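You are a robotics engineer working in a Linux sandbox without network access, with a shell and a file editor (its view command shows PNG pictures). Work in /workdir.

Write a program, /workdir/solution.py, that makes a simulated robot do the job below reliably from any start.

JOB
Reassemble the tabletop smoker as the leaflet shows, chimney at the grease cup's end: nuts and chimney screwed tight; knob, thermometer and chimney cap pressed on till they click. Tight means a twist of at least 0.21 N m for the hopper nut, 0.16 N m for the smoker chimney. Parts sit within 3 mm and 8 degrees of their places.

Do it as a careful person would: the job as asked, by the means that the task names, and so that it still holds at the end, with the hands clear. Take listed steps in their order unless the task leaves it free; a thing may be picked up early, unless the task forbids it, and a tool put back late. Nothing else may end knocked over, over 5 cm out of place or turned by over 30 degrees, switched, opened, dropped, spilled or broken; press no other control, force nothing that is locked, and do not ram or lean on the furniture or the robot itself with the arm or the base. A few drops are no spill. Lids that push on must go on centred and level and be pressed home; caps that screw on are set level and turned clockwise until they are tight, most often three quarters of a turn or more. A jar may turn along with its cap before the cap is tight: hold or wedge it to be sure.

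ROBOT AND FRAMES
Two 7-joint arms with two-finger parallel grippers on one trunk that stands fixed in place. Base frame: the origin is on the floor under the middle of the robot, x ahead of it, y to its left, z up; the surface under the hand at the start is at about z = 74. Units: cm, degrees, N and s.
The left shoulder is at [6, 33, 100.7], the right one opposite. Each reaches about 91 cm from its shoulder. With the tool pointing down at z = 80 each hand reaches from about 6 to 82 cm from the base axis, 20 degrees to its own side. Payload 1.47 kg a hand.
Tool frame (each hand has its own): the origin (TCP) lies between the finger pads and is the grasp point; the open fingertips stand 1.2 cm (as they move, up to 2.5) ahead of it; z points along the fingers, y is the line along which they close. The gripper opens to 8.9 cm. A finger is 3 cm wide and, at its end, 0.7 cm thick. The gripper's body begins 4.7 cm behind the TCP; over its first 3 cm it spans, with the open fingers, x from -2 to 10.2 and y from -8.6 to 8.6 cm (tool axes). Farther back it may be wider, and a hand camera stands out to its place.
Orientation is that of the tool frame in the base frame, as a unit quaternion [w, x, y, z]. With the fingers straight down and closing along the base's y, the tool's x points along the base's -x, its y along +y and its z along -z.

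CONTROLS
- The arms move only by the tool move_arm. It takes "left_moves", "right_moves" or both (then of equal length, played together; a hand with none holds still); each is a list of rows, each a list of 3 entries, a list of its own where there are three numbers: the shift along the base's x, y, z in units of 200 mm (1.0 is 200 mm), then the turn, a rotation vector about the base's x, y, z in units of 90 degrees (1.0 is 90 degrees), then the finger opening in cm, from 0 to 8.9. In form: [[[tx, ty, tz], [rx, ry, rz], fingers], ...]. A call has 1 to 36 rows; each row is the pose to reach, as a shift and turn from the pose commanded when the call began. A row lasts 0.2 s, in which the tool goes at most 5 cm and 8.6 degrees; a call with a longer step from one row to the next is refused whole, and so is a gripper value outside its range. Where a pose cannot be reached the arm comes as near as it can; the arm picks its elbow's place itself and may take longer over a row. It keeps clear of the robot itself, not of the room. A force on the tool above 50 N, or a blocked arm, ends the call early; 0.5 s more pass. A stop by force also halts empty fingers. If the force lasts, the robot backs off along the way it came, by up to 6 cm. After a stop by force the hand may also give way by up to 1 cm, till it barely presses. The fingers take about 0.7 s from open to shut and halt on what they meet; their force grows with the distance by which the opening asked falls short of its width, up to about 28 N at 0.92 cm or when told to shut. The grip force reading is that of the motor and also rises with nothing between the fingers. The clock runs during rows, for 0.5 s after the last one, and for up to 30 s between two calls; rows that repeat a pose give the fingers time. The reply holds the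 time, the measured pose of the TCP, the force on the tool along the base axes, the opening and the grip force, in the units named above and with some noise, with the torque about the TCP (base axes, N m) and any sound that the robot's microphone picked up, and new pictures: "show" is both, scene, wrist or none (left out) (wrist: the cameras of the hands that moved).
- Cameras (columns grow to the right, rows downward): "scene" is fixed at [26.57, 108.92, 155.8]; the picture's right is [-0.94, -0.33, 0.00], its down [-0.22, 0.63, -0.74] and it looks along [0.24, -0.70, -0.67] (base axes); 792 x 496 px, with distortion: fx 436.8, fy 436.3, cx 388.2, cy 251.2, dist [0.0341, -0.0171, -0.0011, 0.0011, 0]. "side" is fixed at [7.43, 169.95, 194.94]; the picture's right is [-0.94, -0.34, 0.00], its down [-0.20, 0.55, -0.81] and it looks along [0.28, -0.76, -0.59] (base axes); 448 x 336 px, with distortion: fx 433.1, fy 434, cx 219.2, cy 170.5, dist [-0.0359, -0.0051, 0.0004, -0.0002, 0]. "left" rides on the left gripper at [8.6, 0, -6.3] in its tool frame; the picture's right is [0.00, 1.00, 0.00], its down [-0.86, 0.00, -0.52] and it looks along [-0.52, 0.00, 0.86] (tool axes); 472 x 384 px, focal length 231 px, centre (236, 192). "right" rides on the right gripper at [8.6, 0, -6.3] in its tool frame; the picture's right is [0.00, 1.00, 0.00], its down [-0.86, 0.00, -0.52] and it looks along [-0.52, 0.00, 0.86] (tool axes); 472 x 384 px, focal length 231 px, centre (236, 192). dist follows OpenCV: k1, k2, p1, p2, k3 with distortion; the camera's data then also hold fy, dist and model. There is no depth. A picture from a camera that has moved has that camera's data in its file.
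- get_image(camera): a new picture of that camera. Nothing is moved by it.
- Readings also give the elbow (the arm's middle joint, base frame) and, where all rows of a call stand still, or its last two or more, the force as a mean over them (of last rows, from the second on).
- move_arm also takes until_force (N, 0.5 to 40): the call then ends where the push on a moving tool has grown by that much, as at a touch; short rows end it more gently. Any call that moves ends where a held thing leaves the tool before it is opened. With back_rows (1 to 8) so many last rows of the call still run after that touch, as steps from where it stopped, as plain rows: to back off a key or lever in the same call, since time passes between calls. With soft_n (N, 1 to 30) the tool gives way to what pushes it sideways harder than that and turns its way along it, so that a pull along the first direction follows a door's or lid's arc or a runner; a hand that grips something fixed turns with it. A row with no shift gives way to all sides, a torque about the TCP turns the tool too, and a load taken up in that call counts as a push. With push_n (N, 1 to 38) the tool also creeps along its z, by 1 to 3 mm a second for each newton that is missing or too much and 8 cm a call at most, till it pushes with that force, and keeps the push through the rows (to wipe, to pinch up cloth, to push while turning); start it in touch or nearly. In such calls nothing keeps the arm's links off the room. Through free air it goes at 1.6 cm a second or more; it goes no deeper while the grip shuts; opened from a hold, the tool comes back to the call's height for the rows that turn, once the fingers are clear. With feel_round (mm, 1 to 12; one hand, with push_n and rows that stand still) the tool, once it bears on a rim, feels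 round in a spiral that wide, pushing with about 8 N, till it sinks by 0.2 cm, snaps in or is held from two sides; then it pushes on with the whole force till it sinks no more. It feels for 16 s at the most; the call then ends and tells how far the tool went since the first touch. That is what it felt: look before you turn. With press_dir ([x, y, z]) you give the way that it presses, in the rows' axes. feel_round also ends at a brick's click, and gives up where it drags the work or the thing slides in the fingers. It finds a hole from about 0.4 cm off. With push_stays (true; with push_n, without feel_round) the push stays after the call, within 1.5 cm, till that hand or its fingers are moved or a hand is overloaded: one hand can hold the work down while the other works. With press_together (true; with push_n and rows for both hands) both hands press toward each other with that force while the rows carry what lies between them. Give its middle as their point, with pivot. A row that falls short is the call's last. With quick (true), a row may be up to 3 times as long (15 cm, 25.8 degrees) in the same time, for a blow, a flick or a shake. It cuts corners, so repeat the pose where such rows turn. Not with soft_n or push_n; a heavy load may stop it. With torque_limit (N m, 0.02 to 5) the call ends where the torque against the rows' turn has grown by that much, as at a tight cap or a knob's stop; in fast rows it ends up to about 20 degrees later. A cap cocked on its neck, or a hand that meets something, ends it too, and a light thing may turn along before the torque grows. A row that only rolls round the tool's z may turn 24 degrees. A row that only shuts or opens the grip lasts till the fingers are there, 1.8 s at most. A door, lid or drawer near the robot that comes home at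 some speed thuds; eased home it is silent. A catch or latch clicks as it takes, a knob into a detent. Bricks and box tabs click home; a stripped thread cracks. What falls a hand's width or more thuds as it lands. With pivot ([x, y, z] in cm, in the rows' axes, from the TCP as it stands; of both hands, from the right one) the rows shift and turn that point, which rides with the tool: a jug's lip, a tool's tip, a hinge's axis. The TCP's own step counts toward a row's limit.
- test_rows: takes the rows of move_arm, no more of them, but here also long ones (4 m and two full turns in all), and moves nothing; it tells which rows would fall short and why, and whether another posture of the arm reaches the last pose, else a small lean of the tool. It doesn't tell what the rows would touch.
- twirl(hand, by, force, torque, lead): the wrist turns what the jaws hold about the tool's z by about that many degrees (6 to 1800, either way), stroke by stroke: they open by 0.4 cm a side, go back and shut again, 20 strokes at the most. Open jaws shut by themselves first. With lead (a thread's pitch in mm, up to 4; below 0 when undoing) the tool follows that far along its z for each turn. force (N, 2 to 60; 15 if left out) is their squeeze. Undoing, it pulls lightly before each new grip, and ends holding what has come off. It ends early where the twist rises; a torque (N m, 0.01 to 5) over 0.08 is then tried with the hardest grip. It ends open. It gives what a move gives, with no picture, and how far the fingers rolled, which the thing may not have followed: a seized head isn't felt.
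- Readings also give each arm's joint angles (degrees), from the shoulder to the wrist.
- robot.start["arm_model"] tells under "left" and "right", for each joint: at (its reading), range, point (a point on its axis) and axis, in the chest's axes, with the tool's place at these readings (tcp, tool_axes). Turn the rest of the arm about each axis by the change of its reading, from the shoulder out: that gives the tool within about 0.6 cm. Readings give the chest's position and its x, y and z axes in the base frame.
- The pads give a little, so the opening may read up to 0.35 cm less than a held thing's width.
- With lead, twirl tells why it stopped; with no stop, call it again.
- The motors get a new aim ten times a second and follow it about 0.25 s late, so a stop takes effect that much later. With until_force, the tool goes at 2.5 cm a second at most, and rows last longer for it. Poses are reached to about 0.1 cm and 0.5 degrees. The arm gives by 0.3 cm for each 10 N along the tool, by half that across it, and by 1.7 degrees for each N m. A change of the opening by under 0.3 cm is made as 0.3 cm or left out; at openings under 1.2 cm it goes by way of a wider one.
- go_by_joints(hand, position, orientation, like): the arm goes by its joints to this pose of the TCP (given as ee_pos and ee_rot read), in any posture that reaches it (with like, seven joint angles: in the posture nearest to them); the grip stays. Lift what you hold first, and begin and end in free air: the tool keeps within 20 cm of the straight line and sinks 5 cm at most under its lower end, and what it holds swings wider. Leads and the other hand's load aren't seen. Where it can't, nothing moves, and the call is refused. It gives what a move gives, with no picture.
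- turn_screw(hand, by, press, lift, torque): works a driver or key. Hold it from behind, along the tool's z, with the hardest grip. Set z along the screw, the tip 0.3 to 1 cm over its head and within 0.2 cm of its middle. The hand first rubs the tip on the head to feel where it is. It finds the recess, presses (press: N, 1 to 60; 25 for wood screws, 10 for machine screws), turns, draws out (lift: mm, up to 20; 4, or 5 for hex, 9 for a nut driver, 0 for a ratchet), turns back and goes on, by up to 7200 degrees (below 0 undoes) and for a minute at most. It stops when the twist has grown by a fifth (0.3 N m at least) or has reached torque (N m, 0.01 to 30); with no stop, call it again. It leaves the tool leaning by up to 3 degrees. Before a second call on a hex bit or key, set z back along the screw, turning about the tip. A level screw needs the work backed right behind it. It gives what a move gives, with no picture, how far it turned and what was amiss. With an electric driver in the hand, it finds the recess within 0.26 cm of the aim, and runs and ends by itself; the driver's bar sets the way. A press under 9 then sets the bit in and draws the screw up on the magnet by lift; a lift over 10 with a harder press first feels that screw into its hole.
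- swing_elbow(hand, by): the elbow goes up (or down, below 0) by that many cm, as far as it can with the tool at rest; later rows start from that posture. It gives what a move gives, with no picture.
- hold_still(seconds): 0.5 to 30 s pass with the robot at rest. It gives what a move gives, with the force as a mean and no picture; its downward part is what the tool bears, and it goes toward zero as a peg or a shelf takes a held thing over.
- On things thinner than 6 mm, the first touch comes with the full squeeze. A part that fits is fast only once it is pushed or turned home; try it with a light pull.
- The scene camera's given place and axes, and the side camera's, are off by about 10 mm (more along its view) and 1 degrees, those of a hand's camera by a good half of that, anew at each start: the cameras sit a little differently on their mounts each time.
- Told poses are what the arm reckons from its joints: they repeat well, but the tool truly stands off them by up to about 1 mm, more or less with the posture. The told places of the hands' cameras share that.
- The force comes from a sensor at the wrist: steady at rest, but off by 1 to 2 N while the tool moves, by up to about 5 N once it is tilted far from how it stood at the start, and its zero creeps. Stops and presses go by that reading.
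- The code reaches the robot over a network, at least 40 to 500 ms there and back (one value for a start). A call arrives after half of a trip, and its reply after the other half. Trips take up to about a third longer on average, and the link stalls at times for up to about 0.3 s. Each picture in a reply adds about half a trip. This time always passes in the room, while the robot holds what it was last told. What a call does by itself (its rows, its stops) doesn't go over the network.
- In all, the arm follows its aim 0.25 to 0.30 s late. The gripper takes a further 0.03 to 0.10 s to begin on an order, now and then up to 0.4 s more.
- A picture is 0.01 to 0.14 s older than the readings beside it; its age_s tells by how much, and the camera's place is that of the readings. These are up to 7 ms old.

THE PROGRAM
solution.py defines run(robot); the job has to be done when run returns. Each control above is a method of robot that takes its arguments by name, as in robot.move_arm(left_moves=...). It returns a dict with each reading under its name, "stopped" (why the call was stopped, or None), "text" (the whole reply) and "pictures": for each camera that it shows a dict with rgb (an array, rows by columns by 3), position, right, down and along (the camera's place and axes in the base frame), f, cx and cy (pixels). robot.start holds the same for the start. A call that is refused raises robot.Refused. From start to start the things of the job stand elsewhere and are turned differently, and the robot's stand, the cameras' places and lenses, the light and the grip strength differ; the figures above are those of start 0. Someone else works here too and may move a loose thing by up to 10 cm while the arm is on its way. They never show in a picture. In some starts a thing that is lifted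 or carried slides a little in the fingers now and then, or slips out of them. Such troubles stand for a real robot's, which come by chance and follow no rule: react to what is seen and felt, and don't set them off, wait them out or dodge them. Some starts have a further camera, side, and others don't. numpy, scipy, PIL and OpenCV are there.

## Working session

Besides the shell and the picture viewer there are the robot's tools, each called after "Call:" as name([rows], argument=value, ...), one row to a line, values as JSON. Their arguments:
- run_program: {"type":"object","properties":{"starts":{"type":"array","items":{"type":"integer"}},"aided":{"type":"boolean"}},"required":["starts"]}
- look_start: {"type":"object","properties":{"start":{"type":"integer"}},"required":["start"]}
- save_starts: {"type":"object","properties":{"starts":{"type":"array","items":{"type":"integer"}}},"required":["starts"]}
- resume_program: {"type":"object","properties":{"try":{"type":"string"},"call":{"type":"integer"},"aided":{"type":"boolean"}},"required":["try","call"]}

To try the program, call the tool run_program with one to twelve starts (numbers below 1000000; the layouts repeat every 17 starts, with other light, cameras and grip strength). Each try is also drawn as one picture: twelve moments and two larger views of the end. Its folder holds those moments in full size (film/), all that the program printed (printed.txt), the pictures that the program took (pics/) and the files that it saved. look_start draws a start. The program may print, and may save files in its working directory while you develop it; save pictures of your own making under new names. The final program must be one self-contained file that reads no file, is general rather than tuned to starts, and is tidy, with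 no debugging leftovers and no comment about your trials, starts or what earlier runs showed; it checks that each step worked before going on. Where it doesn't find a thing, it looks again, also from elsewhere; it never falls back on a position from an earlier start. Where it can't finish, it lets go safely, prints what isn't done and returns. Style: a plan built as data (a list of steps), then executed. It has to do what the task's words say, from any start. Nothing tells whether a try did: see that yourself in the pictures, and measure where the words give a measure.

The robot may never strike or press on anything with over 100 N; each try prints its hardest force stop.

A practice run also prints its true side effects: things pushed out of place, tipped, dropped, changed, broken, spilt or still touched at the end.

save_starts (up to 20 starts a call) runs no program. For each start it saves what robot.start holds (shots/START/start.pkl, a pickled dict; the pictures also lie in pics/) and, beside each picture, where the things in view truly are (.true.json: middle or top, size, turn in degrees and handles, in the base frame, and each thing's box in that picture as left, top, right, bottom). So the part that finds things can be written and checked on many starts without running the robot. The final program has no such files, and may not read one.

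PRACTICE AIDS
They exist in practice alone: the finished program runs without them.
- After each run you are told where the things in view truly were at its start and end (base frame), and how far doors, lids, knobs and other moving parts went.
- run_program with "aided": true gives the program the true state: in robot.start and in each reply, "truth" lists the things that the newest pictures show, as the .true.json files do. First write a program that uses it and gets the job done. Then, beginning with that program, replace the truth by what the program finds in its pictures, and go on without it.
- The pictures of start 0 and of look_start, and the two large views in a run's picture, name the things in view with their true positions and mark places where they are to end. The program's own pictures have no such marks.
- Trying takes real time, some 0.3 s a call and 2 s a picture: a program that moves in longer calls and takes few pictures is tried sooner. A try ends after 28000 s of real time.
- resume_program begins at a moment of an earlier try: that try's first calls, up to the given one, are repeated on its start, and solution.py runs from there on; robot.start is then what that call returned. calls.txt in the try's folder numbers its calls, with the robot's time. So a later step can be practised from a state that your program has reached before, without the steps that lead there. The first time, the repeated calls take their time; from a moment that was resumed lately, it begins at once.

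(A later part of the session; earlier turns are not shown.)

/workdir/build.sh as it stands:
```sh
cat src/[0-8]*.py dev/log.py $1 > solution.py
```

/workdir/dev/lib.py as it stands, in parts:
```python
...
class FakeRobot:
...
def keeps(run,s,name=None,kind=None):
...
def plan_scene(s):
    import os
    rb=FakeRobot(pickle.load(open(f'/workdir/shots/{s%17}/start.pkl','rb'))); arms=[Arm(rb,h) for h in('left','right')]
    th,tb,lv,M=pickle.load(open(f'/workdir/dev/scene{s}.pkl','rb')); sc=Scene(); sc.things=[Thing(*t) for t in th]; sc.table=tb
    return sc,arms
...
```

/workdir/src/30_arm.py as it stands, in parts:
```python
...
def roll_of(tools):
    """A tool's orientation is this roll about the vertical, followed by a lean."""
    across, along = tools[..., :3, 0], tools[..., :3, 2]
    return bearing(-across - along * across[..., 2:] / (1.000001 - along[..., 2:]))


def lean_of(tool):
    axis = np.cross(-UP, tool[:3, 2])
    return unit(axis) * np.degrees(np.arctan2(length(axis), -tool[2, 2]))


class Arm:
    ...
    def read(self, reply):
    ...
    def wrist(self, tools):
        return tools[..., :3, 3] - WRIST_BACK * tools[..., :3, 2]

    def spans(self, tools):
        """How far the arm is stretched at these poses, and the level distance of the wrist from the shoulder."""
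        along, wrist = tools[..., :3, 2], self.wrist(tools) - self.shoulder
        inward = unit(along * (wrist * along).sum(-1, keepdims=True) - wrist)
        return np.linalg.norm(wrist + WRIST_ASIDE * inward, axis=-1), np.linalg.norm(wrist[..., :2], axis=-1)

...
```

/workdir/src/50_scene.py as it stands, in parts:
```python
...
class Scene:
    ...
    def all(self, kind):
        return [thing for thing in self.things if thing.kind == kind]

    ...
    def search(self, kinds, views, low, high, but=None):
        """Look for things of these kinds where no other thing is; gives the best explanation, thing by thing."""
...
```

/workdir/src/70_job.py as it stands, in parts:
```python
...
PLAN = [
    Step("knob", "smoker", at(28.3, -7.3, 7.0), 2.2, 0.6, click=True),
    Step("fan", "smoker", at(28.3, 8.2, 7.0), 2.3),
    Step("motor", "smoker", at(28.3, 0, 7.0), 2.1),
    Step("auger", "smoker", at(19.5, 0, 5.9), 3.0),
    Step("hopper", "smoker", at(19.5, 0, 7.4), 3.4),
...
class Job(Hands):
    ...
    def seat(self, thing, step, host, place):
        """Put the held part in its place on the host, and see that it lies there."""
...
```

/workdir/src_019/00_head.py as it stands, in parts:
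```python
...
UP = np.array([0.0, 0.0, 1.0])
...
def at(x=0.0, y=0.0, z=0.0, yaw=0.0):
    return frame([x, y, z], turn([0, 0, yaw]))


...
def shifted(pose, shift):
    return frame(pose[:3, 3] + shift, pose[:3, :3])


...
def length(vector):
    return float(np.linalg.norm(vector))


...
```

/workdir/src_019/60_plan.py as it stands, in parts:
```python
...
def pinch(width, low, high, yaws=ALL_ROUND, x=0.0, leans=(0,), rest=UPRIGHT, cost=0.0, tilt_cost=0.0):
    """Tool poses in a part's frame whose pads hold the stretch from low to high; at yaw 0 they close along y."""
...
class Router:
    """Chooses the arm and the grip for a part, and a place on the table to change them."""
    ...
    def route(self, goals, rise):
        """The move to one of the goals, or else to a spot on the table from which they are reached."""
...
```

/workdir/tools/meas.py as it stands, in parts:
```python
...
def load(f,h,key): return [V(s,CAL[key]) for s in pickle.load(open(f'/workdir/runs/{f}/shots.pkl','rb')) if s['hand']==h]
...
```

```bash
cd /workdir && export OMP_NUM_THREADS=1 OPENBLAS_NUM_THREADS=1 && awk '/take grate right tilt 52/{p++} p==1' runs/019_start70/log.txt | head -24 | sed -e 's/wrist_force.*joint angles/ J/' -e 's/| wrist_force.*| joint/ J/' | cut -c1-260; python - <<'E'
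from dev.lib import *
rb=FakeRobot(pickle.load(open(f'/workdir/shots/2/start.pkl','rb')))
for j in zip(*[rb.start['arm_model']['right'][k] for k in ('at','range')]): print(j)
E
```

```text
# take grate right tilt 52 cost 9.7
571 [2698] move_arm {'right_moves': 10, 'quick': True} time_s: 1432.3 | ee_pos: [78.45, -43.09, 86.37] |  J: [-30.9, 44.8, 19.1, 100.1, -37.4, -13.6, 12.6]
572 [2701] move_arm {'right_moves': 2, 'show': 'wrist'} time_s: 1434.5 | ee_pos: [78.46, -43.19, 86.37] |  J: [-31.3, 45.0, 19.5, 100.0, -37.7, -13.5, 12.5]
573 [2703] move_arm {'right_moves': 2, 'quick': True} time_s: 1436.2 | ee_pos: [84.36, -42.63, 83.5] |  J: [-27.6, 58.1, 21.3, 82.0, -36.4, -7.6, 9.3]
574 [2705] move_arm {'right_moves': 2, 'show': 'wrist'} time_s: 1437.5 | ee_pos: [84.35, -42.66, 83.46] |  J: [-27.5, 58.1, 21.1, 82.0, -36.4, -7.7, 9.4]
# REFINE grate score 0.77 moved [-0.03 -0.03  0.06] at [ 85.05 -42.64  75.32] tilt 0
575 [2707] move_arm {'right_moves': 4} time_s: 1439.6 | ee_pos: [84.35, -42.68, 83.46] |  J: [-27.6, 58.0, 21.3, 81.9, -36.4, -6.9, 9.2]
576 [2710] move_arm {'right_moves': 14, 'until_force': 7} time_s: 1443.4 | ee_pos: [84.39, -42.75, 77.53] |  J: [-24.6, 65.5, 17.3, 77.5, -35.3, -11.4, 8.5]
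577 [2712] move_arm {'right_moves': 1} time_s: 1444.7 | ee_pos: [84.37, -42.74, 77.54] |  J: [-24.7, 65.5, 17.5, 77.6, -35.4, -11.3, 8.5]
578 [2714] move_arm {'right_moves': 2, 'show': 'wrist'} time_s: 1446.0 | ee_pos: [84.36, -42.74, 77.54] |  J: [-24.8, 65.5, 17.6, 77.6, -35.4, -11.3, 8.5]
# gap 3.41 of 3.40 force [-1.05 -0.8   1.33]
579 [2718] move_arm {'right_moves': 5, 'until_force': 15} time_s: 1448.3 | ee_pos: [84.38, -42.75, 79.48] |  J: [-25.5, 62.8, 18.4, 79.3, -35.4, -10.0, 8.6]
580 [2732] move_arm {'right_moves': 36, 'quick': False} time_s: 1457.0 | ee_pos: [47.13, 6.77, 95.38] |  J: [10.6, 23.3, 23.1, 97.7, -146.0, -32.5, 117.7]
581 [2737] move_arm {'right_moves': 13, 'quick': False} time_s: 1460.2 | ee_pos: [56.07, 15.63, 95.01] |  J: [28.9, 66.1, 10.1, 25.4, -150.6, -60.2, 123.8] | right hand out of reach, approached as far as the arm can: row 7 (row 7: the arm is stretched; short b
# SHORTFALL right [ 8.9  9.1 -2.6] [ 5. -3. 11.] [  28.9   66.1   10.1   25.4 -150.6  -60.2  123.8]
582 [2740] move_arm {'right_moves': 5, 'quick': False} time_s: 1461.8 | ee_pos: [56.1, 15.66, 94.94] |  J: [29.0, 66.2, 10.0, 25.4, -150.5, -60.1, 123.8] | right hand out of reach, approached as far as the arm can: row 1 (row 1: the arm is stretched; short by 
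# SHORTFALL right [ 8.8  9.  -2.5] [ 5. -3. 11.] [  29.    66.2   10.    25.4 -150.5  -60.1  123.8]
583 [2743] move_arm {'right_moves': 5, 'quick': False} time_s: 1463.2 | ee_pos: [56.14, 15.61, 94.91] |  J: [29.0, 66.5, 9.7, 24.9, -150.2, -60.4, 123.8] | right hand out of reach, approached as far as the arm can: row 1 (row 1: the arm is stretched; short by 
# SHORTFALL right [ 8.8  9.1 -2.5] [ 5. -3. 11.] [  29.    66.5    9.7   24.9 -150.2  -60.4  123.8]
# TROUBLE the right arm does not reach that far
584 [2758] move_arm {'right_moves': 36, 'quick': False} time_s: 1472.5 | ee_pos: [63.83, -33.34, 82.31] |  J: [-4.8, 27.1, -5.2, 134.2, -32.0, -29.3, 13.0]
585 [2761] move_arm {'right_moves': 7, 'quick': False} time_s: 1474.8 | ee_pos: [77.36, -30.91, 79.88] |  J: [9.5, 48.3, -10.8, 105.9, -7.0, -25.7, 13.8]
586 [2763] move_arm {'right_moves': 1, 'until_force': 7} time_s: 1475.9 | ee_pos: [77.34, -30.95, 79.92] |  J: [9.4, 48.2, -10.7, 106.0, -7.1, -25.8, 13.8]
587 [2766] move_arm {'right_moves': 2, 'show': 'wrist'} time_s: 1477.3 | ee_pos: [77.34, -30.95, 79.92] |  J: [9.4, 48.2, -10.7, 106.0, -7.1, -25.8, 13.8]
(79.42, [-175.0, 175.0])
(-32.59, [-116.0, 118.0])
(-44.84, [-175.0, 175.0])
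(117.36, [-3.0, 181.0])
(-22.36, [-175.0, 175.0])
(87.21, [-95.0, 178.0])
(-139.39, [-175.0, 175.0])
```

```bash
cd /workdir && export OMP_NUM_THREADS=1 OPENBLAS_NUM_THREADS=1 && cat > /tmp/t.py <<'E'
from dev.lib import *
K=keeps('019',70,'take','grate')[1]
sc=K.scene; th=K.thing; _,arms=plan_scene(70)
step=[s for s in PLAN if s.kind=='grate'][1]; host=sc.all('smoker')[0]
goals=[host.pose@step.seat@at(yaw=a) for a in (0,180)]
for a in arms: a.parked=a.side=='left'
for hop in range(5):
    m=Router(sc,arms,th).route(goals,step.rise)
    tool=m.goal@m.grip
    fin=any(m.goal is g for g in goals)
    print(m.arm.side,'%.1f'%m.cost,'tilt %.0f roll %.0f'%(length(lean_of(tool)),roll_of(tool)),'take roll %.0f'%roll_of(th.pose@m.grip),'w',m.pinch.width,m.goal[:3,3],fin,'wrist',m.arm.wrist(tool).round(),m.arm.spans(tool))
    if fin and hop==0: m.arm.misses.append(shifted(tool,3*UP))
    elif fin: break
    else: th.pose=m.goal
E
python -c "exec(open('/tmp/t.py').read())"; grep '^#' runs/018_start53/log.txt | awk '/take grate/{p=1} /take hood/{p=0} p' | cut -c3-150 | grep 'take\|SHORT\|SEAT\|DOWN'; grep -c SHORTFALL runs/01[89]_start*/log.txt | grep -v ':0'
```

```text
right 9.7 tilt 52 roll -90 take roll -175 w 3.4 [64.94806427 25.39593667 85.58928281] True wrist [ 65.   5. 104.] (np.float64(63.431237262654825), np.float64(70.24722844799548))
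right 14.1 tilt 25 roll -140 take roll -175 w 3.4 [ 58.         -25.          74.05150695] False wrist [ 50. -32. 100.] (np.float64(36.5953781285692), np.float64(43.63009637284754))
left 4.9 tilt 25 roll -180 take roll 130 w 0.39 [64.94806427 25.39593667 85.58928281] True wrist [ 54.  25. 112.] (np.float64(42.397590214494926), np.float64(48.60548197706868))
take grate right tilt 25 cost 4.4
SEAT grate short 0.04 [-0.4 -0.5 -1.3]
take grate right tilt 52 cost 9.7
take grate left tilt 14 cost 1.0
SEAT grate short 0.17 [-1.1  0.2 -1.3]
runs/018_start64/log.txt:6
runs/018_start67/log.txt:5
runs/019_start70/log.txt:12
runs/019_start73/log.txt:3
runs/019_start78/log.txt:9
```

```bash
cd /workdir && for f in runs/018_start64 runs/018_start67 runs/019_start73 runs/019_start78; do echo == $f; grep '^#' $f/log.txt | grep -B2 -A1 SHORTFALL | cut -c3-140 | uniq | head -16; done; python - <<'E'
import glob,re
for f in sorted(glob.glob('runs/01[89]_start*/log.txt')):
    kind=None; out={}
    for l in open(f):
        m=re.match(r'# take (\w+ \w+ tilt \d+)',l)
        if m: kind=m[1]
        m=re.search(r'joint angles: \[(.*?)\]',l)
        if m:
            j=list(map(float,m[1].split(',')))
            if j[5]<0: out[kind]=min(out.get(kind,0),j[5])
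    print(f[5:16],out)
E
```

```text
== runs/018_start64
FIND cup [(0.32, array([40.9, 26.8, 76.2]), 90, False), (0.31, array([50.2, 35.5, 76.8]), 0, False), (0.48, array([22.4, 38.8, 77.5]), 11,
take cup left tilt 65 cost 10.7
SHORTFALL left [-14.3   2.6  -0.7] [-14. -42. -32.] [  45.  -115.5  -44.9  181.1  -57.9   97.   110.3]
SHORTFALL left [-3.1 -6.  -0.3] [ -4. -17.  -9.] [-71.7 -67.1 -45.3 176.7   1.5  88.7 -37.8]
SHORTFALL left [-3.  -5.9 -6.1] [ -4. -17.  -9.] [-83.9 -63.9 -24.8 169.3  17.7 101.1 -44.8]
TROUBLE the left arm does not reach that far
take cup left tilt 65 cost 10.7
SHORTFALL left [ -2.7  -5.3 -10.7] [ -4. -15.  -8.] [-82.1 -65.5 -25.3 163.2  20.2 108.2 -41.1]
SHORTFALL left [ -2.7  -5.2 -10.7] [ -4. -15.  -8.] [-82.1 -65.5 -25.3 163.2  20.2 108.2 -41.1]
SHORTFALL left [ -2.   -4.  -12.7] [ -3. -12.  -5.] [-84.7 -64.2 -25.6 160.6  21.2 114.2 -44.6]
TROUBLE the left arm does not reach that far
== runs/018_start67
CHECK hopper 0.08 [0.8  0.56 0.  ] [ 0.   0.  -0.3]
FIND hopper [(0.28, array([ 68.5, -36.4,  76.2]), 41, False), (0.0, array([ 65.7, -15.1,  81.3]), 0, False), (0.39, array([ 70.2, -28.4,  
SHORTFALL left [-0.6 -0.4 -1.4] [ 0.  1. -1.] [ 26.8  60.1  42.4  55.7 -54.7  47.1  31.7]
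SHORTFALL left [-0.6 -0.4 -1.4] [-1.  2. -1.] [ 27.4  60.4  42.1  54.7 -54.6  47.7  31. ]
SHORTFALL left [-0.6 -0.2 -1.9] [ 0.  2. -0.] [ 44.4  52.8   5.6  57.9 -14.7  37.8  15.7]
CHECK hopper 0.08 [0.8  0.56 0.  ] [ 0.   0.  -0.3]

FIND hopper [(0.0, array([ 65. , -16.4,  81.3]), 0, False), (0.23, array([ 71.6, -23.9,  83.7]), 41, True), (0.24, array([ 68.6, -24.2,  8
TROUBLE the hopper is not to be found
SHORTFALL right [ 0.2 -0.5 -1.5] [-1.  1. -1.] [  1.2   7.8   1.9 129.6  -1.4  10.7   3.9]
SHORTFALL right [-0.   0.1  2.1] [ 2. -1.  0.] [ 11.6  -7.9   5.2 148.8   6.8   9.1  -9.7]
CHECK hopper 0.07 [-0.04  0.59  0.  ] [ 0.   0.  -0.9]
== runs/019_start73
FOUND [('nut', 0.77), ('nut', 0.76), ('knob', 0.55), ('plate', 0.47), ('motor', 0.45), ('cap', 0.4), ('chimney', 0.38), ('thermometer', 0.
FOUND [('auger', 0.49)]
SHORTFALL left [  1.5 -11.6   2.5] [ 0. -0.  4.] [ 47.9  77.6 -99.   66.4  83.5  86.8 175.5]
SHORTFALL left [  1.5 -11.5   2.5] [ 0. -0.  4.] [  47.3   80.6 -103.4   66.3   88.    89.6  175.5]
SHORTFALL left [  1.5 -11.1   1.8] [ 0. -0.  5.] [  47.1   80.4 -104.2   65.5   88.4   90.5  175.6]
FOUND [('hood', 0.39), ('smoker', 0.39)]
== runs/019_start78
FIND cup 0.43 [30.4 25.1 76.2] 90 False
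take cup right tilt 60 cost 15.3
SHORTFALL right [-1.4 12.8 -2.6] [-3. -9.  2.] [ 43.2  22.6  50.  119.6 -70.   78.5 138.1]
SHORTFALL right [-1.4 12.7 -2.6] [-3. -9.  2.] [ 43.2  22.6  50.  119.6 -70.   78.5 138.1]
SHORTFALL right [-1.4 12.8 -2.9] [-3. -9.  2.] [ 43.   22.2  50.2 119.5 -69.7  78.5 137.8]
TROUBLE the right arm does not reach that far
take cup right tilt 60 cost 14.7
SHORTFALL right [-1.4 12.8 -2.9] [-3. -9.  2.] [ 43.   22.2  50.2 119.5 -69.7  78.5 137.8]
SHORTFALL right [-1.4 12.8 -2.9] [-3. -9.  2.] [ 43.   22.2  50.2 119.5 -69.7  78.5 137.7]
TROUBLE the right arm does not reach that far
take cup right tilt 60 cost 14.7
SHORTFALL right [-1.4 12.8 -2.9] [-3. -9.  2.] [ 43.   22.2  50.2 119.5 -69.7  78.5 137.8]
TROUBLE the right arm does not reach that far
018_start51 {None: -12.7, 'pot left tilt 58': -35.8, 'pot left tilt 54': -35.3, 'pot left tilt 32': -18.1, 'pot left tilt 51': -2.8}
018_start52 {None: -12.4}
018_start53 {None: -12.2, 'knob left tilt 10': -33.7, 'motor right tilt 35': -25.5, 'grate right tilt 52': -14.2, 'hood left tilt 58': -5.2}
018_start54 {None: -13.0, 'thermometer left tilt 30': -5.1, 'nut right tilt 20': -5.0, 'hood left tilt 47': -4.3, 'chimney left tilt 40': -46.2}
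018_start55 {None: -13.5}
018_start58 {None: -12.2, 'plate right tilt 25': -11.5}
018_start59 {None: -12.8}
018_start61 {None: -12.5, 'motor left tilt 25': -7.9}
018_start63 {None: -11.9, 'thermometer right tilt 35': -37.4, 'knob right tilt 60': -4.0, 'fan right tilt 50': -48.2, 'nut right tilt 35': -40.2}
018_start64 {None: -14.2}
018_start66 {None: -11.6, 'plate right tilt 30': -19.4}
018_start67 {None: -12.4, 'cup left tilt 40': -30.3}
019_start68 {None: -11.8}
019_start69 {None: -12.0, 'motor right tilt 0': -35.2}
019_start70 {None: -12.9, 'motor right tilt 35': -18.8, 'grate right tilt 52': -66.9, 'hood left tilt 58': -77.1, 'cap left tilt 8': -77.3}
019_start71 {None: -11.4, 'hood left tilt 47': -6.4, 'chimney left tilt 40': -0.7}
019_start72 {None: -13.0}
019_start73 {None: -12.7}
019_start74 {None: -12.8, 'motor right tilt 30': -5.5}
019_start75 {None: -12.5, 'plate right tilt 30': -28.0, 'chimney left tilt 40': -4.2}
019_start76 {None: -12.7}
019_start77 {None: -10.3, 'chimney left tilt 40': -55.3}
019_start78 {None: -12.6, 'thermometer left tilt 10': -67.8, 'thermometer left tilt 0': -60.7, 'thermometer left tilt 43': -56.2}
019_start79 {None: -14.5}
```

```bash
cd /workdir && sh build.sh && python -c "import ast;ast.parse(open('solution.py').read())" && rm -rf src_022 && cp -r src src_022 && df -h /workdir | tail -1
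```

```text
/dev/vda        252G  7.4G   74G  10% /
```

Call:
run_program(starts=[80,81,82,83,84,85,86,87,88,89,90,95])

```text
start 80: the program ran to its end; ended at 1687 s after 706 calls; force stops 0; side effects: none; picture: runs/022_start80/film.png
truly, at the start (base frame, cm): pellet auger middle [43.8, 12.9, 75.2], turned -98.0 degrees; auger motor middle [53.2, 13.4, 76.3], turned -154.0 degrees; draft fan middle [53.0, 5.5, 76.8], turned -103.0 degrees; small pellet hopper middle [65.6, -21.9, 78.5], turned -90.0 degrees; hopper guard middle [74.2, -40.5, 75.2], turned -69.0 degrees; hopper cover middle [58.0, -42.0, 75.5], turned 103.0 degrees; fire pot middle [54.1, 34.7, 75.8], turned -72.0 degrees; burn plate middle [44.4, 33.2, 76.0], turned 1.0 degrees; heat baffle middle [60.7, 74.9, 77.1], turned -178.0 degrees; small drip pan middle [62.2, 54.9, 74.9], turned -94.0 degrees; half grate middle [90.1, -22.0, 75.2], turned -90.0 degrees; half grate middle [91.3, -41.1, 75.2], turned 70.0 degrees; grease cup middle [52.6, 26.7, 76.4], turned -109.0 degrees; smoker hood middle [89.1, 57.4, 79.5], turned -74.0 degrees; control knob middle [45.2, -42.4, 74.9], turned -119.0 degrees; hopper nut middle [46.0, -23.4, 74.7], turned 144.0 degrees
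truly, at the end (base frame, cm): pellet auger middle [69.9, -0.4, 79.9], turned 90.0 degrees; auger motor middle [69.9, -9.4, 83.3], turned -90.0 degrees; draft fan middle [78.1, -9.3, 83.8], turned -90.0 degrees; small pellet hopper middle [70.0, -0.5, 85.9], turned -90.0 degrees; hopper guard middle [69.9, -0.5, 88.7], turned -90.0 degrees; hopper cover middle [69.9, -0.5, 91.4], turned 89.0 degrees; fire pot middle [70.0, 19.1, 78.8], turned -60.0 degrees; burn plate middle [70.0, 18.9, 79.4], turned -66.0 degrees; heat baffle middle [70.0, 18.9, 80.1], turned 90.0 degrees; small drip pan middle [69.9, 19.0, 84.5], turned 89.0 degrees; half grate middle [69.9, 12.6, 86.8], turned -90.0 degrees; half grate middle [70.1, 25.4, 86.8], turned 90.0 degrees; grease cup middle [69.9, 35.8, 79.2], turned -140.0 degrees; smoker hood middle [70.0, 19.0, 92.3], turned -90.0 degrees; control knob middle [62.7, -9.3, 81.9], turned -73.0 degrees; hopper nut middle [60.8, -0.5, 89.2], turned 131.0 degrees
Trying again: the fingers did not close on the auger.
Trying again: the chimney slipped out of the fingers.
Trying again: the cap slipped out of the fingers.
The smoker is assembled.
real 3241 cpu 260

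start 81: the program ran to its end; ended at 1370 s after 617 calls; force stops 0; side effects: none; picture: runs/022_start81/film.png
truly, at the start (base frame, cm): pellet auger middle [26.1, -14.3, 75.7], turned 174.0 degrees; auger motor middle [25.2, 9.0, 76.3], turned -98.0 degrees; draft fan middle [23.0, 21.3, 76.8], turned 58.0 degrees; small pellet hopper middle [42.0, -23.0, 78.5], turned -90.0 degrees; hopper guard middle [54.6, -38.1, 75.2], turned -167.0 degrees; hopper cover middle [39.2, -41.0, 75.5], turned -113.0 degrees; fire pot middle [22.7, 39.1, 75.8], turned 163.0 degrees; burn plate middle [28.9, 28.9, 76.0], turned 102.0 degrees; heat baffle middle [28.6, 54.1, 77.1], turned -78.0 degrees; small drip pan middle [46.4, 58.7, 74.9], turned -95.0 degrees; half grate middle [71.3, -20.5, 75.2], turned -180.0 degrees; half grate middle [75.4, -42.2, 75.2], turned 173.0 degrees; grease cup middle [34.1, 12.9, 76.4], turned -88.0 degrees; smoker hood middle [77.9, 56.6, 79.5], turned 37.0 degrees; control knob middle [28.4, -48.3, 74.9], turned -49.0 degrees; hopper nut middle [23.8, -21.3, 74.7], turned 166.0 degrees
truly, at the end (base frame, cm): pellet auger middle [50.0, -0.5, 79.9], turned -90.0 degrees; auger motor middle [49.9, -9.4, 83.3], turned -90.0 degrees; draft fan middle [58.2, -9.2, 83.8], turned 90.0 degrees; small pellet hopper middle [50.1, -0.5, 85.9], turned -90.0 degrees; hopper guard middle [50.0, -0.5, 88.7], turned -90.0 degrees; hopper cover middle [50.2, -0.5, 91.4], turned -90.0 degrees; fire pot middle [50.0, 19.0, 78.8], turned -6.0 degrees; burn plate middle [50.1, 18.9, 79.4], turned 90.0 degrees; heat baffle middle [50.0, 19.0, 80.1], turned 90.0 degrees; small drip pan middle [50.0, 18.9, 84.5], turned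 90.0 degrees; half grate middle [50.0, 25.3, 86.8], turned 90.0 degrees; half grate middle [50.0, 12.7, 86.8], turned -90.0 degrees; grease cup middle [50.0, 35.7, 79.2], turned 143.0 degrees; smoker hood middle [49.8, 18.9, 92.3], turned -90.0 degrees; control knob middle [42.7, -9.3, 81.9], turned 40.0 degrees; hopper nut middle [40.8, -0.5, 89.2], turned -149.0 degrees
Trying again: the motor slipped out of the fingers.
Trying again: the fingers did not close on the nut.
Trying again: the baffle slipped out of the fingers.
The smoker is assembled.
real 2546 cpu 148

start 82: the program ran to its end; ended at 1381 s after 584 calls; force stops 0; side effects: none; picture: runs/022_start82/film.png
truly, at the start (base frame, cm): pellet auger middle [27.8, -6.7, 75.2], turned -11.0 degrees; auger motor middle [29.0, 2.9, 76.3], turned -84.0 degrees; draft fan middle [25.3, 11.2, 76.8], turned 27.0 degrees; small pellet hopper middle [38.8, -34.5, 78.5], turned -92.0 degrees; hopper guard middle [49.4, -54.4, 75.2], turned -90.0 degrees; hopper cover middle [35.1, -48.4, 75.5], turned 14.0 degrees; fire pot middle [31.0, 30.6, 75.8], turned -99.0 degrees; burn plate middle [24.8, 21.8, 76.0], turned 10.0 degrees; heat baffle middle [28.1, 45.9, 77.1], turned -114.0 degrees; small drip pan middle [46.4, 45.0, 74.9], turned -82.0 degrees; half grate middle [61.0, -34.0, 75.2], turned -92.0 degrees; half grate middle [70.6, -51.8, 75.2], turned 118.0 degrees; grease cup middle [32.2, 11.5, 76.4], turned 0.0 degrees; smoker hood middle [73.9, 48.9, 79.5], turned -134.0 degrees; control knob middle [33.7, -20.8, 74.9], turned 121.0 degrees; hopper nut middle [23.8, -27.0, 74.7], turned -131.0 degrees
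truly, at the end (base frame, cm): pellet auger middle [50.0, -10.5, 79.9], turned 90.0 degrees; auger motor middle [50.0, -19.3, 83.3], turned -90.0 degrees; draft fan middle [58.2, -19.3, 83.8], turned 90.0 degrees; small pellet hopper middle [50.0, -10.5, 85.9], turned -90.0 degrees; hopper cover middle [50.0, -10.5, 91.4], turned 90.0 degrees; fire pot middle [50.0, 9.0, 78.8], turned -150.0 degrees; burn plate middle [50.0, 9.0, 79.4], turned -19.0 degrees; heat baffle middle [50.1, 9.0, 80.1], turned 90.0 degrees; small drip pan middle [50.1, 8.9, 84.5], turned 90.0 degrees; half grate middle [49.9, 2.7, 86.8], turned -90.0 degrees; half grate middle [50.0, 15.4, 86.8], turned 90.0 degrees; grease cup middle [50.0, 25.7, 79.2], turned -31.0 degrees; smoker hood middle [50.0, 9.0, 92.3], turned -90.0 degrees; control knob middle [42.7, -19.3, 81.9], turned 171.0 degrees; hopper nut middle [59.2, -10.5, 89.2], turned -102.0 degrees; hopper nut middle [40.8, -10.5, 89.2], turned 102.0 degrees
The smoker is assembled.
real 2624 cpu 190

start 83: the program ran to its end; ended at 1376 s after 605 calls; force stops 0; side effects: none; picture: runs/022_start83/film.png
truly, at the start (base frame, cm): pellet auger middle [32.3, -19.9, 75.6], turned -133.0 degrees; auger motor middle [36.4, 18.9, 76.3], turned 64.0 degrees; draft fan middle [39.7, 2.6, 76.8], turned 171.0 degrees; small pellet hopper middle [50.1, -30.7, 78.5], turned -91.0 degrees; hopper guard middle [54.4, -47.9, 75.2], turned -87.0 degrees; hopper cover middle [38.8, -47.1, 75.5], turned 145.0 degrees; fire pot middle [37.2, 33.4, 75.8], turned 25.0 degrees; burn plate middle [39.0, -5.3, 76.0], turned 128.0 degrees; heat baffle middle [39.3, 48.9, 77.1], turned -89.0 degrees; small drip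 pan middle [59.0, 54.8, 74.9], turned -90.0 degrees; half grate middle [72.6, -37.0, 75.2], turned -104.0 degrees; half grate middle [76.0, -55.3, 75.2], turned 87.0 degrees; grease cup middle [31.6, 4.5, 76.4], turned 29.0 degrees; smoker hood middle [84.4, 42.5, 79.5], turned -60.0 degrees; control knob middle [32.0, -58.1, 74.9], turned -118.0 degrees; hopper nut middle [29.1, -31.0, 74.7], turned 100.0 degrees
truly, at the end (base frame, cm): pellet auger middle [54.9, -10.4, 79.9], turned -90.0 degrees; auger motor middle [55.1, -19.4, 83.3], turned 90.0 degrees; draft fan middle [63.3, -19.2, 83.8], turned -90.0 degrees; small pellet hopper middle [55.0, -10.4, 85.9], turned -90.0 degrees; hopper cover middle [55.0, -10.4, 91.4], turned -90.0 degrees; fire pot middle [55.0, 9.1, 78.8], turned -4.0 degrees; burn plate middle [55.1, 9.2, 79.4], turned 176.0 degrees; heat baffle middle [55.0, 9.1, 80.1], turned 90.0 degrees; small drip pan middle [55.0, 9.0, 84.5], turned 90.0 degrees; half grate middle [55.0, 2.6, 86.8], turned -90.0 degrees; half grate middle [55.0, 15.4, 86.8], turned 90.0 degrees; grease cup middle [55.0, 25.9, 79.2], turned 140.0 degrees; smoker hood middle [55.1, 9.2, 92.3], turned -90.0 degrees; control knob middle [47.7, -19.3, 81.9], turned -88.0 degrees; hopper nut middle [45.8, -10.5, 89.2], turned 109.0 degrees; hopper nut middle [64.2, -10.5, 89.2], turned 16.0 degrees
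The smoker is assembled.
real 2601 cpu 148

start 84: the program ran to its end; ended at 3530 s after 1073 calls; force stops 0; side effects: none; picture: runs/022_start84/film.png
truly, at the start (base frame, cm): pellet auger middle [43.5, -23.5, 76.0], turned -90.0 degrees; auger motor middle [43.5, -9.8, 76.3], turned -39.0 degrees; draft fan middle [40.0, 15.3, 76.8], turned -155.0 degrees; small pellet hopper middle [59.9, -38.7, 78.5], turned -89.0 degrees; hopper guard middle [67.4, -55.2, 75.2], turned -68.0 degrees; hopper cover middle [51.0, -55.5, 75.5], turned -171.0 degrees; fire pot middle [48.6, 22.1, 75.8], turned 24.0 degrees; burn plate middle [39.1, 3.7, 76.0], turned 169.0 degrees; heat baffle middle [43.8, 36.0, 77.1], turned -91.0 degrees; small drip pan middle [60.0, 41.0, 74.9], turned -90.0 degrees; half grate middle [92.8, -38.1, 75.2], turned -118.0 degrees; half grate middle [86.5, -58.6, 75.2], turned 110.0 degrees; grease cup middle [48.0, 12.6, 76.4], turned -42.0 degrees; smoker hood middle [87.3, 45.1, 79.5], turned 39.0 degrees; control knob middle [38.3, -61.0, 74.9], turned 37.0 degrees; hopper nut middle [42.4, -36.3, 74.7], turned -78.0 degrees
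truly, at the end (base frame, cm): pellet auger middle [43.5, -23.5, 76.0], turned -90.0 degrees; auger motor middle [64.9, -24.3, 83.3], turned -90.0 degrees; draft fan middle [73.2, -24.4, 83.8], turned -90.0 degrees; small pellet hopper middle [65.1, -15.5, 85.9], turned -90.0 degrees; hopper guard middle [65.0, -15.4, 88.7], turned -90.0 degrees; hopper cover middle [65.2, -15.4, 91.4], turned -90.0 degrees; fire pot middle [65.0, 3.9, 78.8], turned -121.0 degrees; burn plate middle [65.0, 4.0, 79.4], turned 117.0 degrees; heat baffle middle [65.0, 4.1, 80.1], turned 90.0 degrees; small drip pan middle [64.9, 4.0, 84.5], turned 90.0 degrees; half grate middle [64.9, 10.4, 86.8], turned -90.0 degrees; half grate middle [65.0, -2.3, 86.8], turned 90.0 degrees; grease cup middle [65.1, 20.8, 79.2], turned -92.0 degrees; smoker hood middle [65.2, 3.9, 92.3], turned -90.0 degrees; control knob middle [57.7, -24.3, 81.9], turned 66.0 degrees; hopper nut middle [55.8, -15.5, 89.2], turned -111.0 degrees
Trying again: the fingers did not close on the auger.
Trying again: the fingers did not close on the auger.
Trying again: the fingers did not close on the auger.
GAVE UP no arm gets a hold of the auger
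Trying again: the cover slipped out of the fingers.
Trying again: the pot slipped out of the fingers.
Trying again: the grate slipped out of the fingers.
Trying again: the chimney is not where it was.
Trying again: the cap slipped out of the fingers.
The smoker is assembled.
real 9384 cpu 3737

start 85: the program ran to its end; ended at 1712 s after 624 calls; force stops 1, the hardest at 50 N; side effects: none; picture: runs/022_start85/film.png
truly, at the start (base frame, cm): pellet auger middle [47.4, -35.0, 75.2], turned 153.0 degrees; auger motor middle [38.9, 5.6, 76.3], turned -162.0 degrees; draft fan middle [34.5, 31.6, 76.8], turned -61.0 degrees; small pellet hopper middle [55.1, -21.6, 78.5], turned -97.0 degrees; hopper guard middle [60.6, -43.6, 75.2], turned 112.0 degrees; hopper cover middle [40.2, -46.1, 75.5], turned 168.0 degrees; fire pot middle [35.1, 40.3, 75.8], turned -143.0 degrees; burn plate middle [37.4, 24.5, 76.0], turned -95.0 degrees; heat baffle middle [36.5, 51.9, 77.1], turned -176.0 degrees; small drip pan middle [53.0, 56.6, 74.9], turned -86.0 degrees; half grate middle [78.4, -22.4, 75.2], turned -89.0 degrees; half grate middle [84.3, -40.6, 75.2], turned -60.0 degrees; grease cup middle [43.5, 14.3, 76.4], turned 67.0 degrees; smoker hood middle [87.6, 59.6, 79.5], turned 59.0 degrees; control knob middle [51.9, -45.6, 74.9], turned 175.0 degrees; hopper nut middle [38.8, -26.6, 74.7], turned -100.0 degrees
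truly, at the end (base frame, cm): pellet auger middle [60.0, -0.6, 79.9], turned -90.0 degrees; auger motor middle [60.0, -9.4, 83.3], turned -90.0 degrees; draft fan middle [68.1, -9.4, 83.8], turned -90.0 degrees; small pellet hopper middle [60.0, -0.4, 85.9], turned -90.0 degrees; hopper guard middle [60.0, -0.4, 88.7], turned 90.0 degrees; hopper cover middle [60.1, -0.4, 91.4], turned -92.0 degrees; fire pot middle [60.0, 19.1, 78.8], turned -176.0 degrees; burn plate middle [60.0, 19.2, 79.4], turned -142.0 degrees; heat baffle middle [60.0, 19.1, 80.1], turned 90.0 degrees; small drip pan middle [60.0, 19.1, 84.5], turned 90.0 degrees; half grate middle [60.0, 12.8, 86.8], turned -90.0 degrees; half grate middle [59.9, 25.5, 86.8], turned -90.0 degrees; grease cup middle [60.0, 35.8, 79.2], turned -60.0 degrees; smoker hood middle [60.0, 18.9, 92.3], turned -90.0 degrees; control knob middle [52.7, -9.3, 81.9], turned -116.0 degrees; hopper nut middle [69.2, -0.5, 89.2], turned -135.0 degrees
Trying again: the auger slipped out of the fingers.
The smoker is assembled.
real 3101 cpu 181

start 86: the program ran to its end; ended at 1588 s after 731 calls; force stops 0; side effects: none; picture: runs/022_start86/film.png
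truly, at the start (base frame, cm): pellet auger middle [30.9, 0.1, 75.2], turned 106.0 degrees; auger motor middle [38.3, 5.4, 76.3], turned -118.0 degrees; draft fan middle [28.5, -13.4, 76.8], turned -159.0 degrees; small pellet hopper middle [51.1, -27.5, 78.5], turned -89.0 degrees; hopper guard middle [61.3, -41.4, 75.2], turned 14.0 degrees; hopper cover middle [44.7, -44.9, 75.5], turned 110.0 degrees; fire pot middle [35.8, 34.6, 75.8], turned 59.0 degrees; burn plate middle [28.7, 14.3, 76.0], turned -122.0 degrees; heat baffle middle [34.8, 49.5, 77.1], turned -80.0 degrees; small drip pan middle [54.7, 49.9, 74.9], turned -98.0 degrees; half grate middle [83.8, -27.6, 75.2], turned -21.0 degrees; half grate middle [78.9, -49.7, 75.2], turned 75.0 degrees; grease cup middle [31.0, 23.8, 76.4], turned -104.0 degrees; smoker hood middle [83.0, 50.4, 79.5], turned 12.0 degrees; control knob middle [30.3, -53.4, 74.9], turned 73.0 degrees; hopper nut middle [30.7, -33.8, 74.7], turned -161.0 degrees
truly, at the end (base frame, cm): pellet auger middle [55.0, -5.4, 79.9], turned 90.0 degrees; auger motor middle [55.0, -14.2, 83.3], turned 90.0 degrees; draft fan middle [63.3, -14.3, 83.8], turned -90.0 degrees; small pellet hopper middle [55.1, -5.5, 85.9], turned -90.0 degrees; hopper guard middle [55.2, -5.6, 88.7], turned 90.0 degrees; hopper cover middle [55.2, -5.6, 91.4], turned -90.0 degrees; fire pot middle [54.9, 14.1, 78.8], turned 23.0 degrees; burn plate middle [55.0, 14.1, 79.4], turned -131.0 degrees; heat baffle middle [55.0, 14.0, 80.1], turned 90.0 degrees; small drip pan middle [55.0, 14.0, 84.5], turned 90.0 degrees; half grate middle [55.1, 7.6, 86.8], turned 90.0 degrees; half grate middle [55.0, 20.4, 86.8], turned 90.0 degrees; grease cup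 middle [55.1, 30.7, 79.2], turned 8.0 degrees; smoker hood middle [55.2, 13.9, 92.3], turned -90.0 degrees; control knob middle [47.7, -14.3, 81.9], turned 162.0 degrees; hopper nut middle [45.8, -5.5, 89.2], turned -151.0 degrees
Trying again: the fingers did not close on the cover.
Trying again: the cover does not go into its place.
The smoker is assembled.
real 2916 cpu 142

start 87: the program ran to its end; ended at 1408 s after 642 calls; force stops 0; side effects: none; picture: runs/022_start87/film.png
truly, at the start (base frame, cm): pellet auger middle [46.0, -10.7, 75.6], turned 1.0 degrees; auger motor middle [49.6, -2.4, 76.3], turned 27.0 degrees; draft fan middle [44.0, -22.2, 76.8], turned -77.0 degrees; small pellet hopper middle [58.6, -21.6, 78.5], turned -94.0 degrees; hopper guard middle [65.5, -40.0, 75.2], turned 118.0 degrees; hopper cover middle [44.2, -37.9, 75.5], turned 99.0 degrees; fire pot middle [47.2, 32.9, 75.8], turned 73.0 degrees; burn plate middle [37.8, 12.7, 76.0], turned 72.0 degrees; heat baffle middle [44.8, 47.7, 77.1], turned 85.0 degrees; small drip pan middle [62.8, 55.2, 74.9], turned -79.0 degrees; half grate middle [80.9, -23.6, 75.2], turned -90.0 degrees; half grate middle [85.1, -42.7, 75.2], turned 5.0 degrees; grease cup middle [47.2, 24.2, 76.4], turned -173.0 degrees; smoker hood middle [93.1, 52.3, 79.5], turned -163.0 degrees; control knob middle [42.7, 4.8, 74.9], turned 53.0 degrees; hopper nut middle [38.4, -21.1, 74.7], turned -3.0 degrees
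truly, at the end (base frame, cm): pellet auger middle [65.0, -0.5, 79.9], turned 90.0 degrees; auger motor middle [64.9, -9.2, 83.3], turned 90.0 degrees; draft fan middle [73.3, -9.3, 83.8], turned -90.0 degrees; small pellet hopper middle [64.9, -0.5, 85.9], turned -90.0 degrees; hopper guard middle [65.0, -0.6, 88.7], turned 90.0 degrees; hopper cover middle [64.9, -0.5, 91.4], turned 90.0 degrees; fire pot middle [65.0, 19.1, 78.8], turned 47.0 degrees; burn plate middle [65.0, 19.0, 79.4], turned 45.0 degrees; heat baffle middle [65.1, 18.9, 80.1], turned -90.0 degrees; half grate middle [65.0, 25.2, 86.8], turned -90.0 degrees; half grate middle [65.0, 12.7, 86.8], turned 90.0 degrees; grease cup middle [65.0, 35.9, 79.2], turned 157.0 degrees; smoker hood middle [65.0, 18.9, 92.3], turned -90.0 degrees; control knob middle [57.7, -9.3, 81.9], turned 62.0 degrees; hopper nut middle [74.2, -0.5, 89.9], turned -148.0 degrees; hopper nut middle [55.8, -0.5, 89.2], turned 29.0 degrees
Trying again: the hood slipped out of the fingers.
The smoker is assembled.
real 2776 cpu 201

start 88: the program ran to its end; ended at 1426 s after 646 calls; force stops 0; side effects: none; picture: runs/022_start88/film.png
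truly, at the start (base frame, cm): pellet auger middle [44.2, -19.3, 75.6], turned -20.0 degrees; auger motor middle [39.8, 9.3, 76.3], turned -150.0 degrees; draft fan middle [47.3, -7.8, 76.8], turned 153.0 degrees; small pellet hopper middle [59.9, -32.7, 78.5], turned -98.0 degrees; hopper guard middle [63.0, -48.5, 75.2], turned -79.0 degrees; hopper cover middle [46.6, -56.4, 75.5], turned -8.0 degrees; fire pot middle [46.4, 31.0, 75.8], turned -110.0 degrees; burn plate middle [42.8, 18.9, 76.0], turned 113.0 degrees; heat baffle middle [60.5, 36.3, 77.1], turned 85.0 degrees; small drip pan middle [62.8, 57.1, 74.9], turned -89.0 degrees; half grate middle [89.9, -30.9, 75.2], turned -74.0 degrees; half grate middle [84.5, -52.0, 75.2], turned -45.0 degrees; grease cup middle [50.1, 10.3, 76.4], turned 81.0 degrees; smoker hood middle [92.7, 46.8, 79.5], turned -157.0 degrees; control knob middle [41.2, -46.0, 74.9], turned -90.0 degrees; hopper nut middle [44.8, -33.9, 74.7], turned -14.0 degrees
truly, at the end (base frame, cm): pellet auger middle [65.1, -10.4, 79.9], turned 90.0 degrees; auger motor middle [65.0, -19.4, 83.3], turned -90.0 degrees; draft fan middle [73.2, -19.3, 83.8], turned 90.0 degrees; small pellet hopper middle [65.0, -10.6, 85.9], turned -90.0 degrees; hopper cover middle [65.1, -10.6, 91.4], turned 89.0 degrees; fire pot middle [65.1, 9.1, 78.8], turned -140.0 degrees; burn plate middle [65.1, 9.1, 79.4], turned 64.0 degrees; heat baffle middle [65.1, 9.1, 80.1], turned -90.0 degrees; small drip pan middle [65.1, 9.0, 84.5], turned 90.0 degrees; half grate middle [65.1, 15.4, 86.8], turned -90.0 degrees; half grate middle [65.1, 2.5, 86.8], turned 91.0 degrees; grease cup middle [65.1, 25.9, 79.2], turned 11.0 degrees; smoker hood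 middle [65.1, 8.8, 92.3], turned -90.0 degrees; control knob middle [57.7, -19.3, 81.9], turned -83.0 degrees; hopper nut middle [55.8, -10.5, 89.2], turned -7.0 degrees; hopper nut middle [74.2, -10.5, 89.2], turned 123.0 degrees
Trying again: the fingers met something on their way down to the hopper.
The smoker is assembled.
real 2751 cpu 163

start 89: the program ran to its end; ended at 1360 s after 584 calls; force stops 0; side effects: none; picture: runs/022_start89/film.png
truly, at the start (base frame, cm): pellet auger middle [27.8, -18.0, 75.2], turned 106.0 degrees; auger motor middle [30.2, -3.5, 76.3], turned -177.0 degrees; draft fan middle [36.0, 2.4, 76.8], turned 12.0 degrees; small pellet hopper middle [50.3, -27.5, 78.5], turned -91.0 degrees; hopper guard middle [62.8, -44.4, 75.2], turned -70.0 degrees; hopper cover middle [38.7, -50.1, 75.5], turned -57.0 degrees; fire pot middle [32.1, 22.1, 75.8], turned -155.0 degrees; burn plate middle [31.7, 31.3, 76.0], turned -167.0 degrees; heat baffle middle [32.9, 43.8, 77.1], turned -88.0 degrees; small drip pan middle [48.9, 50.4, 74.9], turned -90.0 degrees; half grate middle [75.6, -27.1, 75.2], turned -97.0 degrees; half grate middle [79.3, -44.4, 75.2], turned -89.0 degrees; grease cup middle [32.7, 9.7, 76.4], turned 129.0 degrees; smoker hood middle [80.6, 49.2, 79.5], turned -73.0 degrees; control knob middle [40.6, -37.9, 74.9], turned -151.0 degrees; hopper nut middle [33.5, -25.2, 74.7], turned 88.0 degrees
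truly, at the end (base frame, cm): pellet auger middle [55.0, -5.4, 79.9], turned 90.0 degrees; auger motor middle [55.1, -14.2, 83.3], turned 90.0 degrees; draft fan middle [63.2, -14.4, 83.8], turned -90.0 degrees; small pellet hopper middle [55.1, -5.4, 85.9], turned -90.0 degrees; hopper guard middle [55.2, -5.5, 88.7], turned -90.0 degrees; hopper cover middle [55.2, -5.4, 91.4], turned 90.0 degrees; fire pot middle [54.9, 13.9, 78.8], turned -178.0 degrees; burn plate middle [54.9, 14.0, 79.4], turned 127.0 degrees; heat baffle middle [55.0, 14.0, 80.1], turned 90.0 degrees; small drip pan middle [55.0, 14.1, 84.5], turned 90.0 degrees; half grate middle [55.1, 20.4, 86.8], turned -90.0 degrees; half grate middle [55.0, 7.7, 86.8], turned -90.0 degrees; grease cup middle [55.1, 30.8, 79.2], turned -101.0 degrees; smoker hood middle [55.1, 14.0, 92.3], turned -90.0 degrees; control knob middle [47.7, -14.3, 81.9], turned -81.0 degrees; hopper nut middle [45.8, -5.5, 89.2], turned 78.0 degrees
The smoker is assembled.
real 2590 cpu 132

start 90: the program ran to its end; ended at 6708 s after 1838 calls; force stops 0; side effects: mini cowl on the floor; picture: runs/022_start90/film.png
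truly, at the start (base frame, cm): pellet auger middle [31.6, -7.5, 75.5], turned 57.0 degrees; auger motor middle [33.6, 9.4, 76.3], turned -74.0 degrees; draft fan middle [26.1, 7.0, 76.8], turned 100.0 degrees; small pellet hopper middle [42.9, -21.8, 78.5], turned -86.0 degrees; hopper guard middle [53.0, -41.8, 75.2], turned -84.0 degrees; hopper cover middle [30.7, -38.1, 75.5], turned 129.0 degrees; fire pot middle [27.5, 34.6, 75.8], turned -51.0 degrees; burn plate middle [22.9, 17.4, 76.0], turned -90.0 degrees; heat baffle middle [28.3, 50.7, 77.1], turned -90.0 degrees; small drip pan middle [47.9, 57.4, 74.9], turned -92.0 degrees; half grate middle [66.3, -23.3, 75.2], turned -101.0 degrees; half grate middle [75.1, -42.8, 75.2], turned -59.0 degrees; grease cup middle [33.4, 24.1, 76.4], turned -88.0 degrees; smoker hood middle [74.5, 57.9, 79.5], turned 47.0 degrees; control knob middle [43.0, -33.8, 74.9], turned -142.0 degrees; hopper nut middle [22.6, -11.5, 74.7], turned 174.0 degrees
truly, at the end (base frame, cm): pellet auger middle [50.0, -0.5, 79.9], turned 90.0 degrees; auger motor middle [50.0, -9.4, 83.3], turned 90.0 degrees; draft fan middle [58.2, -9.4, 83.8], turned 90.0 degrees; small pellet hopper middle [50.1, -0.5, 85.9], turned -90.0 degrees; hopper guard middle [50.1, -0.5, 88.7], turned -90.0 degrees; hopper cover middle [50.2, -0.6, 91.4], turned 90.0 degrees; fire pot middle [23.5, 38.3, 75.8], turned -22.0 degrees; burn plate middle [83.8, 22.1, 76.0], turned -133.0 degrees; heat baffle middle [27.4, 49.8, 77.1], turned -79.0 degrees; small drip pan middle [47.9, 57.4, 74.9], turned -92.0 degrees; half grate middle [50.0, 25.3, 86.8], turned -90.0 degrees; half grate middle [50.0, 12.6, 86.8], turned -90.0 degrees; grease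 cup middle [50.0, 35.7, 79.2], turned 144.0 degrees; smoker hood middle [50.0, 18.9, 92.3], turned -90.0 degrees; control knob middle [42.7, -9.3, 81.9], turned -31.0 degrees; hopper nut middle [40.8, -0.5, 89.2], turned 162.0 degrees
Trying again: the motor slipped out of the fingers.
Trying again: the auger is not where it was.
Trying again: the auger is not where it was.
Trying again: the auger is not to be found.
Trying again: the cup is not where it was.
Trying again: the pot is not where it was.
Trying again: the pot is not to be found.
Trying again: the pot is not to be found.
GAVE UP the pot is not to be found
Trying again: the baffle is not to be found.
Trying again: the baffle is not to be found.
Trying again: the baffle is not to be found.
GAVE UP the baffle is not to be found
Trying again: the pan is not where it was.
Trying again: the pan is not to be found.
Trying again: the pan is not to be found.
GAVE UP the pan is not to be found
Trying again: the grate slipped out of the fingers.
Trying again: the thermometer is not where it was.
Trying again: the thermometer is not where it was.
Trying again: the chimney is not to be found.
Trying again: the chimney is not to be found.
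Trying again: the chimney is not to be found.
GAVE UP the chimney is not to be found
Trying again: no arm gets a hold of the cap.
Trying again: the cap is not to be found.
Trying again: the cap is not to be found.
GAVE UP the fingers did not close on the cap
The smoker is assembled.
real 13756 cpu 5129

start 95: the program ran to its end; ended at 7627 s after 2108 calls; force stops 0; side effects: none; picture: runs/022_start95/film.png
truly, at the start (base frame, cm): pellet auger middle [32.6, -7.6, 75.6], turned -31.0 degrees; auger motor middle [38.4, 10.6, 76.3], turned 163.0 degrees; draft fan middle [36.8, 3.2, 76.8], turned -135.0 degrees; small pellet hopper middle [47.8, -23.7, 78.5], turned -90.0 degrees; hopper guard middle [54.8, -37.1, 75.2], turned -89.0 degrees; hopper cover middle [44.0, -36.7, 75.5], turned -93.0 degrees; fire pot middle [37.2, 37.7, 75.8], turned 65.0 degrees; burn plate middle [30.6, 29.5, 76.0], turned -4.0 degrees; heat baffle middle [34.0, 51.2, 77.1], turned -84.0 degrees; small drip pan middle [50.3, 56.2, 74.9], turned -95.0 degrees; half grate middle [74.4, -26.4, 75.2], turned -89.0 degrees; half grate middle [71.8, -46.1, 75.2], turned -133.0 degrees; grease cup middle [37.8, 20.5, 76.4], turned -114.0 degrees; smoker hood middle [78.0, 53.6, 79.5], turned 10.0 degrees; control knob middle [31.9, -42.2, 74.9], turned 60.0 degrees; hopper nut middle [32.2, -20.5, 74.7], turned -155.0 degrees
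truly, at the end (base frame, cm): pellet auger middle [55.0, -0.5, 79.9], turned 90.0 degrees; auger motor middle [54.9, -9.4, 83.3], turned 90.0 degrees; draft fan middle [39.2, -4.2, 75.0], turned -155.0 degrees; small pellet hopper middle [55.0, -0.5, 85.9], turned -90.0 degrees; hopper cover middle [55.1, -0.4, 91.4], turned -90.0 degrees; fire pot middle [37.2, 37.7, 75.8], turned 65.0 degrees; burn plate middle [30.6, 29.5, 76.0], turned -4.0 degrees; heat baffle middle [34.0, 51.2, 77.1], turned -84.0 degrees; small drip pan middle [50.3, 56.2, 74.9], turned -95.0 degrees; half grate middle [54.9, 25.3, 86.8], turned -90.0 degrees; half grate middle [55.0, 12.7, 86.8], turned -90.0 degrees; grease cup middle [37.8, 20.5, 76.4], turned -114.0 degrees; smoker hood middle [55.0, 18.9, 92.3], turned -90.0 degrees; control knob middle [47.7, -9.3, 81.9], turned 109.0 degrees; hopper nut middle [64.2, -0.5, 89.2], turned 171.0 degrees; hopper nut middle [45.8, -0.5, 89.2], turned 83.0 degrees
Trying again: the left arm does not reach that far.
Trying again: the left arm does not reach that far.
Trying again: the left arm does not reach that far.
GAVE UP the left arm does not reach that far
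Trying again: the cup is not where it was.
Trying again: the cup is not to be found.
Trying again: the cup is not to be found.
GAVE UP the cup is not to be found
Trying again: the pot is not to be found.
Trying again: the pot is not where it was.
Trying again: the pot is not to be found.
GAVE UP the pot is not to be found
Trying again: no arm gets a hold of the plate.
Trying again: no arm gets a hold of the plate.
Trying again: no arm gets a hold of the plate.
GAVE UP no arm gets a hold of the plate
Trying again: the baffle is not where it was.
Trying again: the baffle is not to be found.
Trying again: the baffle is not to be found.
GAVE UP the baffle is not to be found
Trying again: the pan is not to be found.
Trying again: the pan is not to be found.
Trying again: the pan is not to be found.
GAVE UP the pan is not to be found
Trying again: the thermometer is not where it was.
Trying again: the thermometer is not where it was.
Trying again: the thermometer is not where it was.
GAVE UP the thermometer is not where it was
Trying again: the chimney is not where it was.
Trying again: the chimney is not to be found.
Trying again: the chimney is not to be found.
GAVE UP the chimney is not to be found
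Trying again: no arm gets a hold of the cap.
Trying again: no arm gets a hold of the cap.
Trying again: no arm gets a hold of the cap.
GAVE UP no arm gets a hold of the cap
The smoker is assembled.
real 14585 cpu 5477
```

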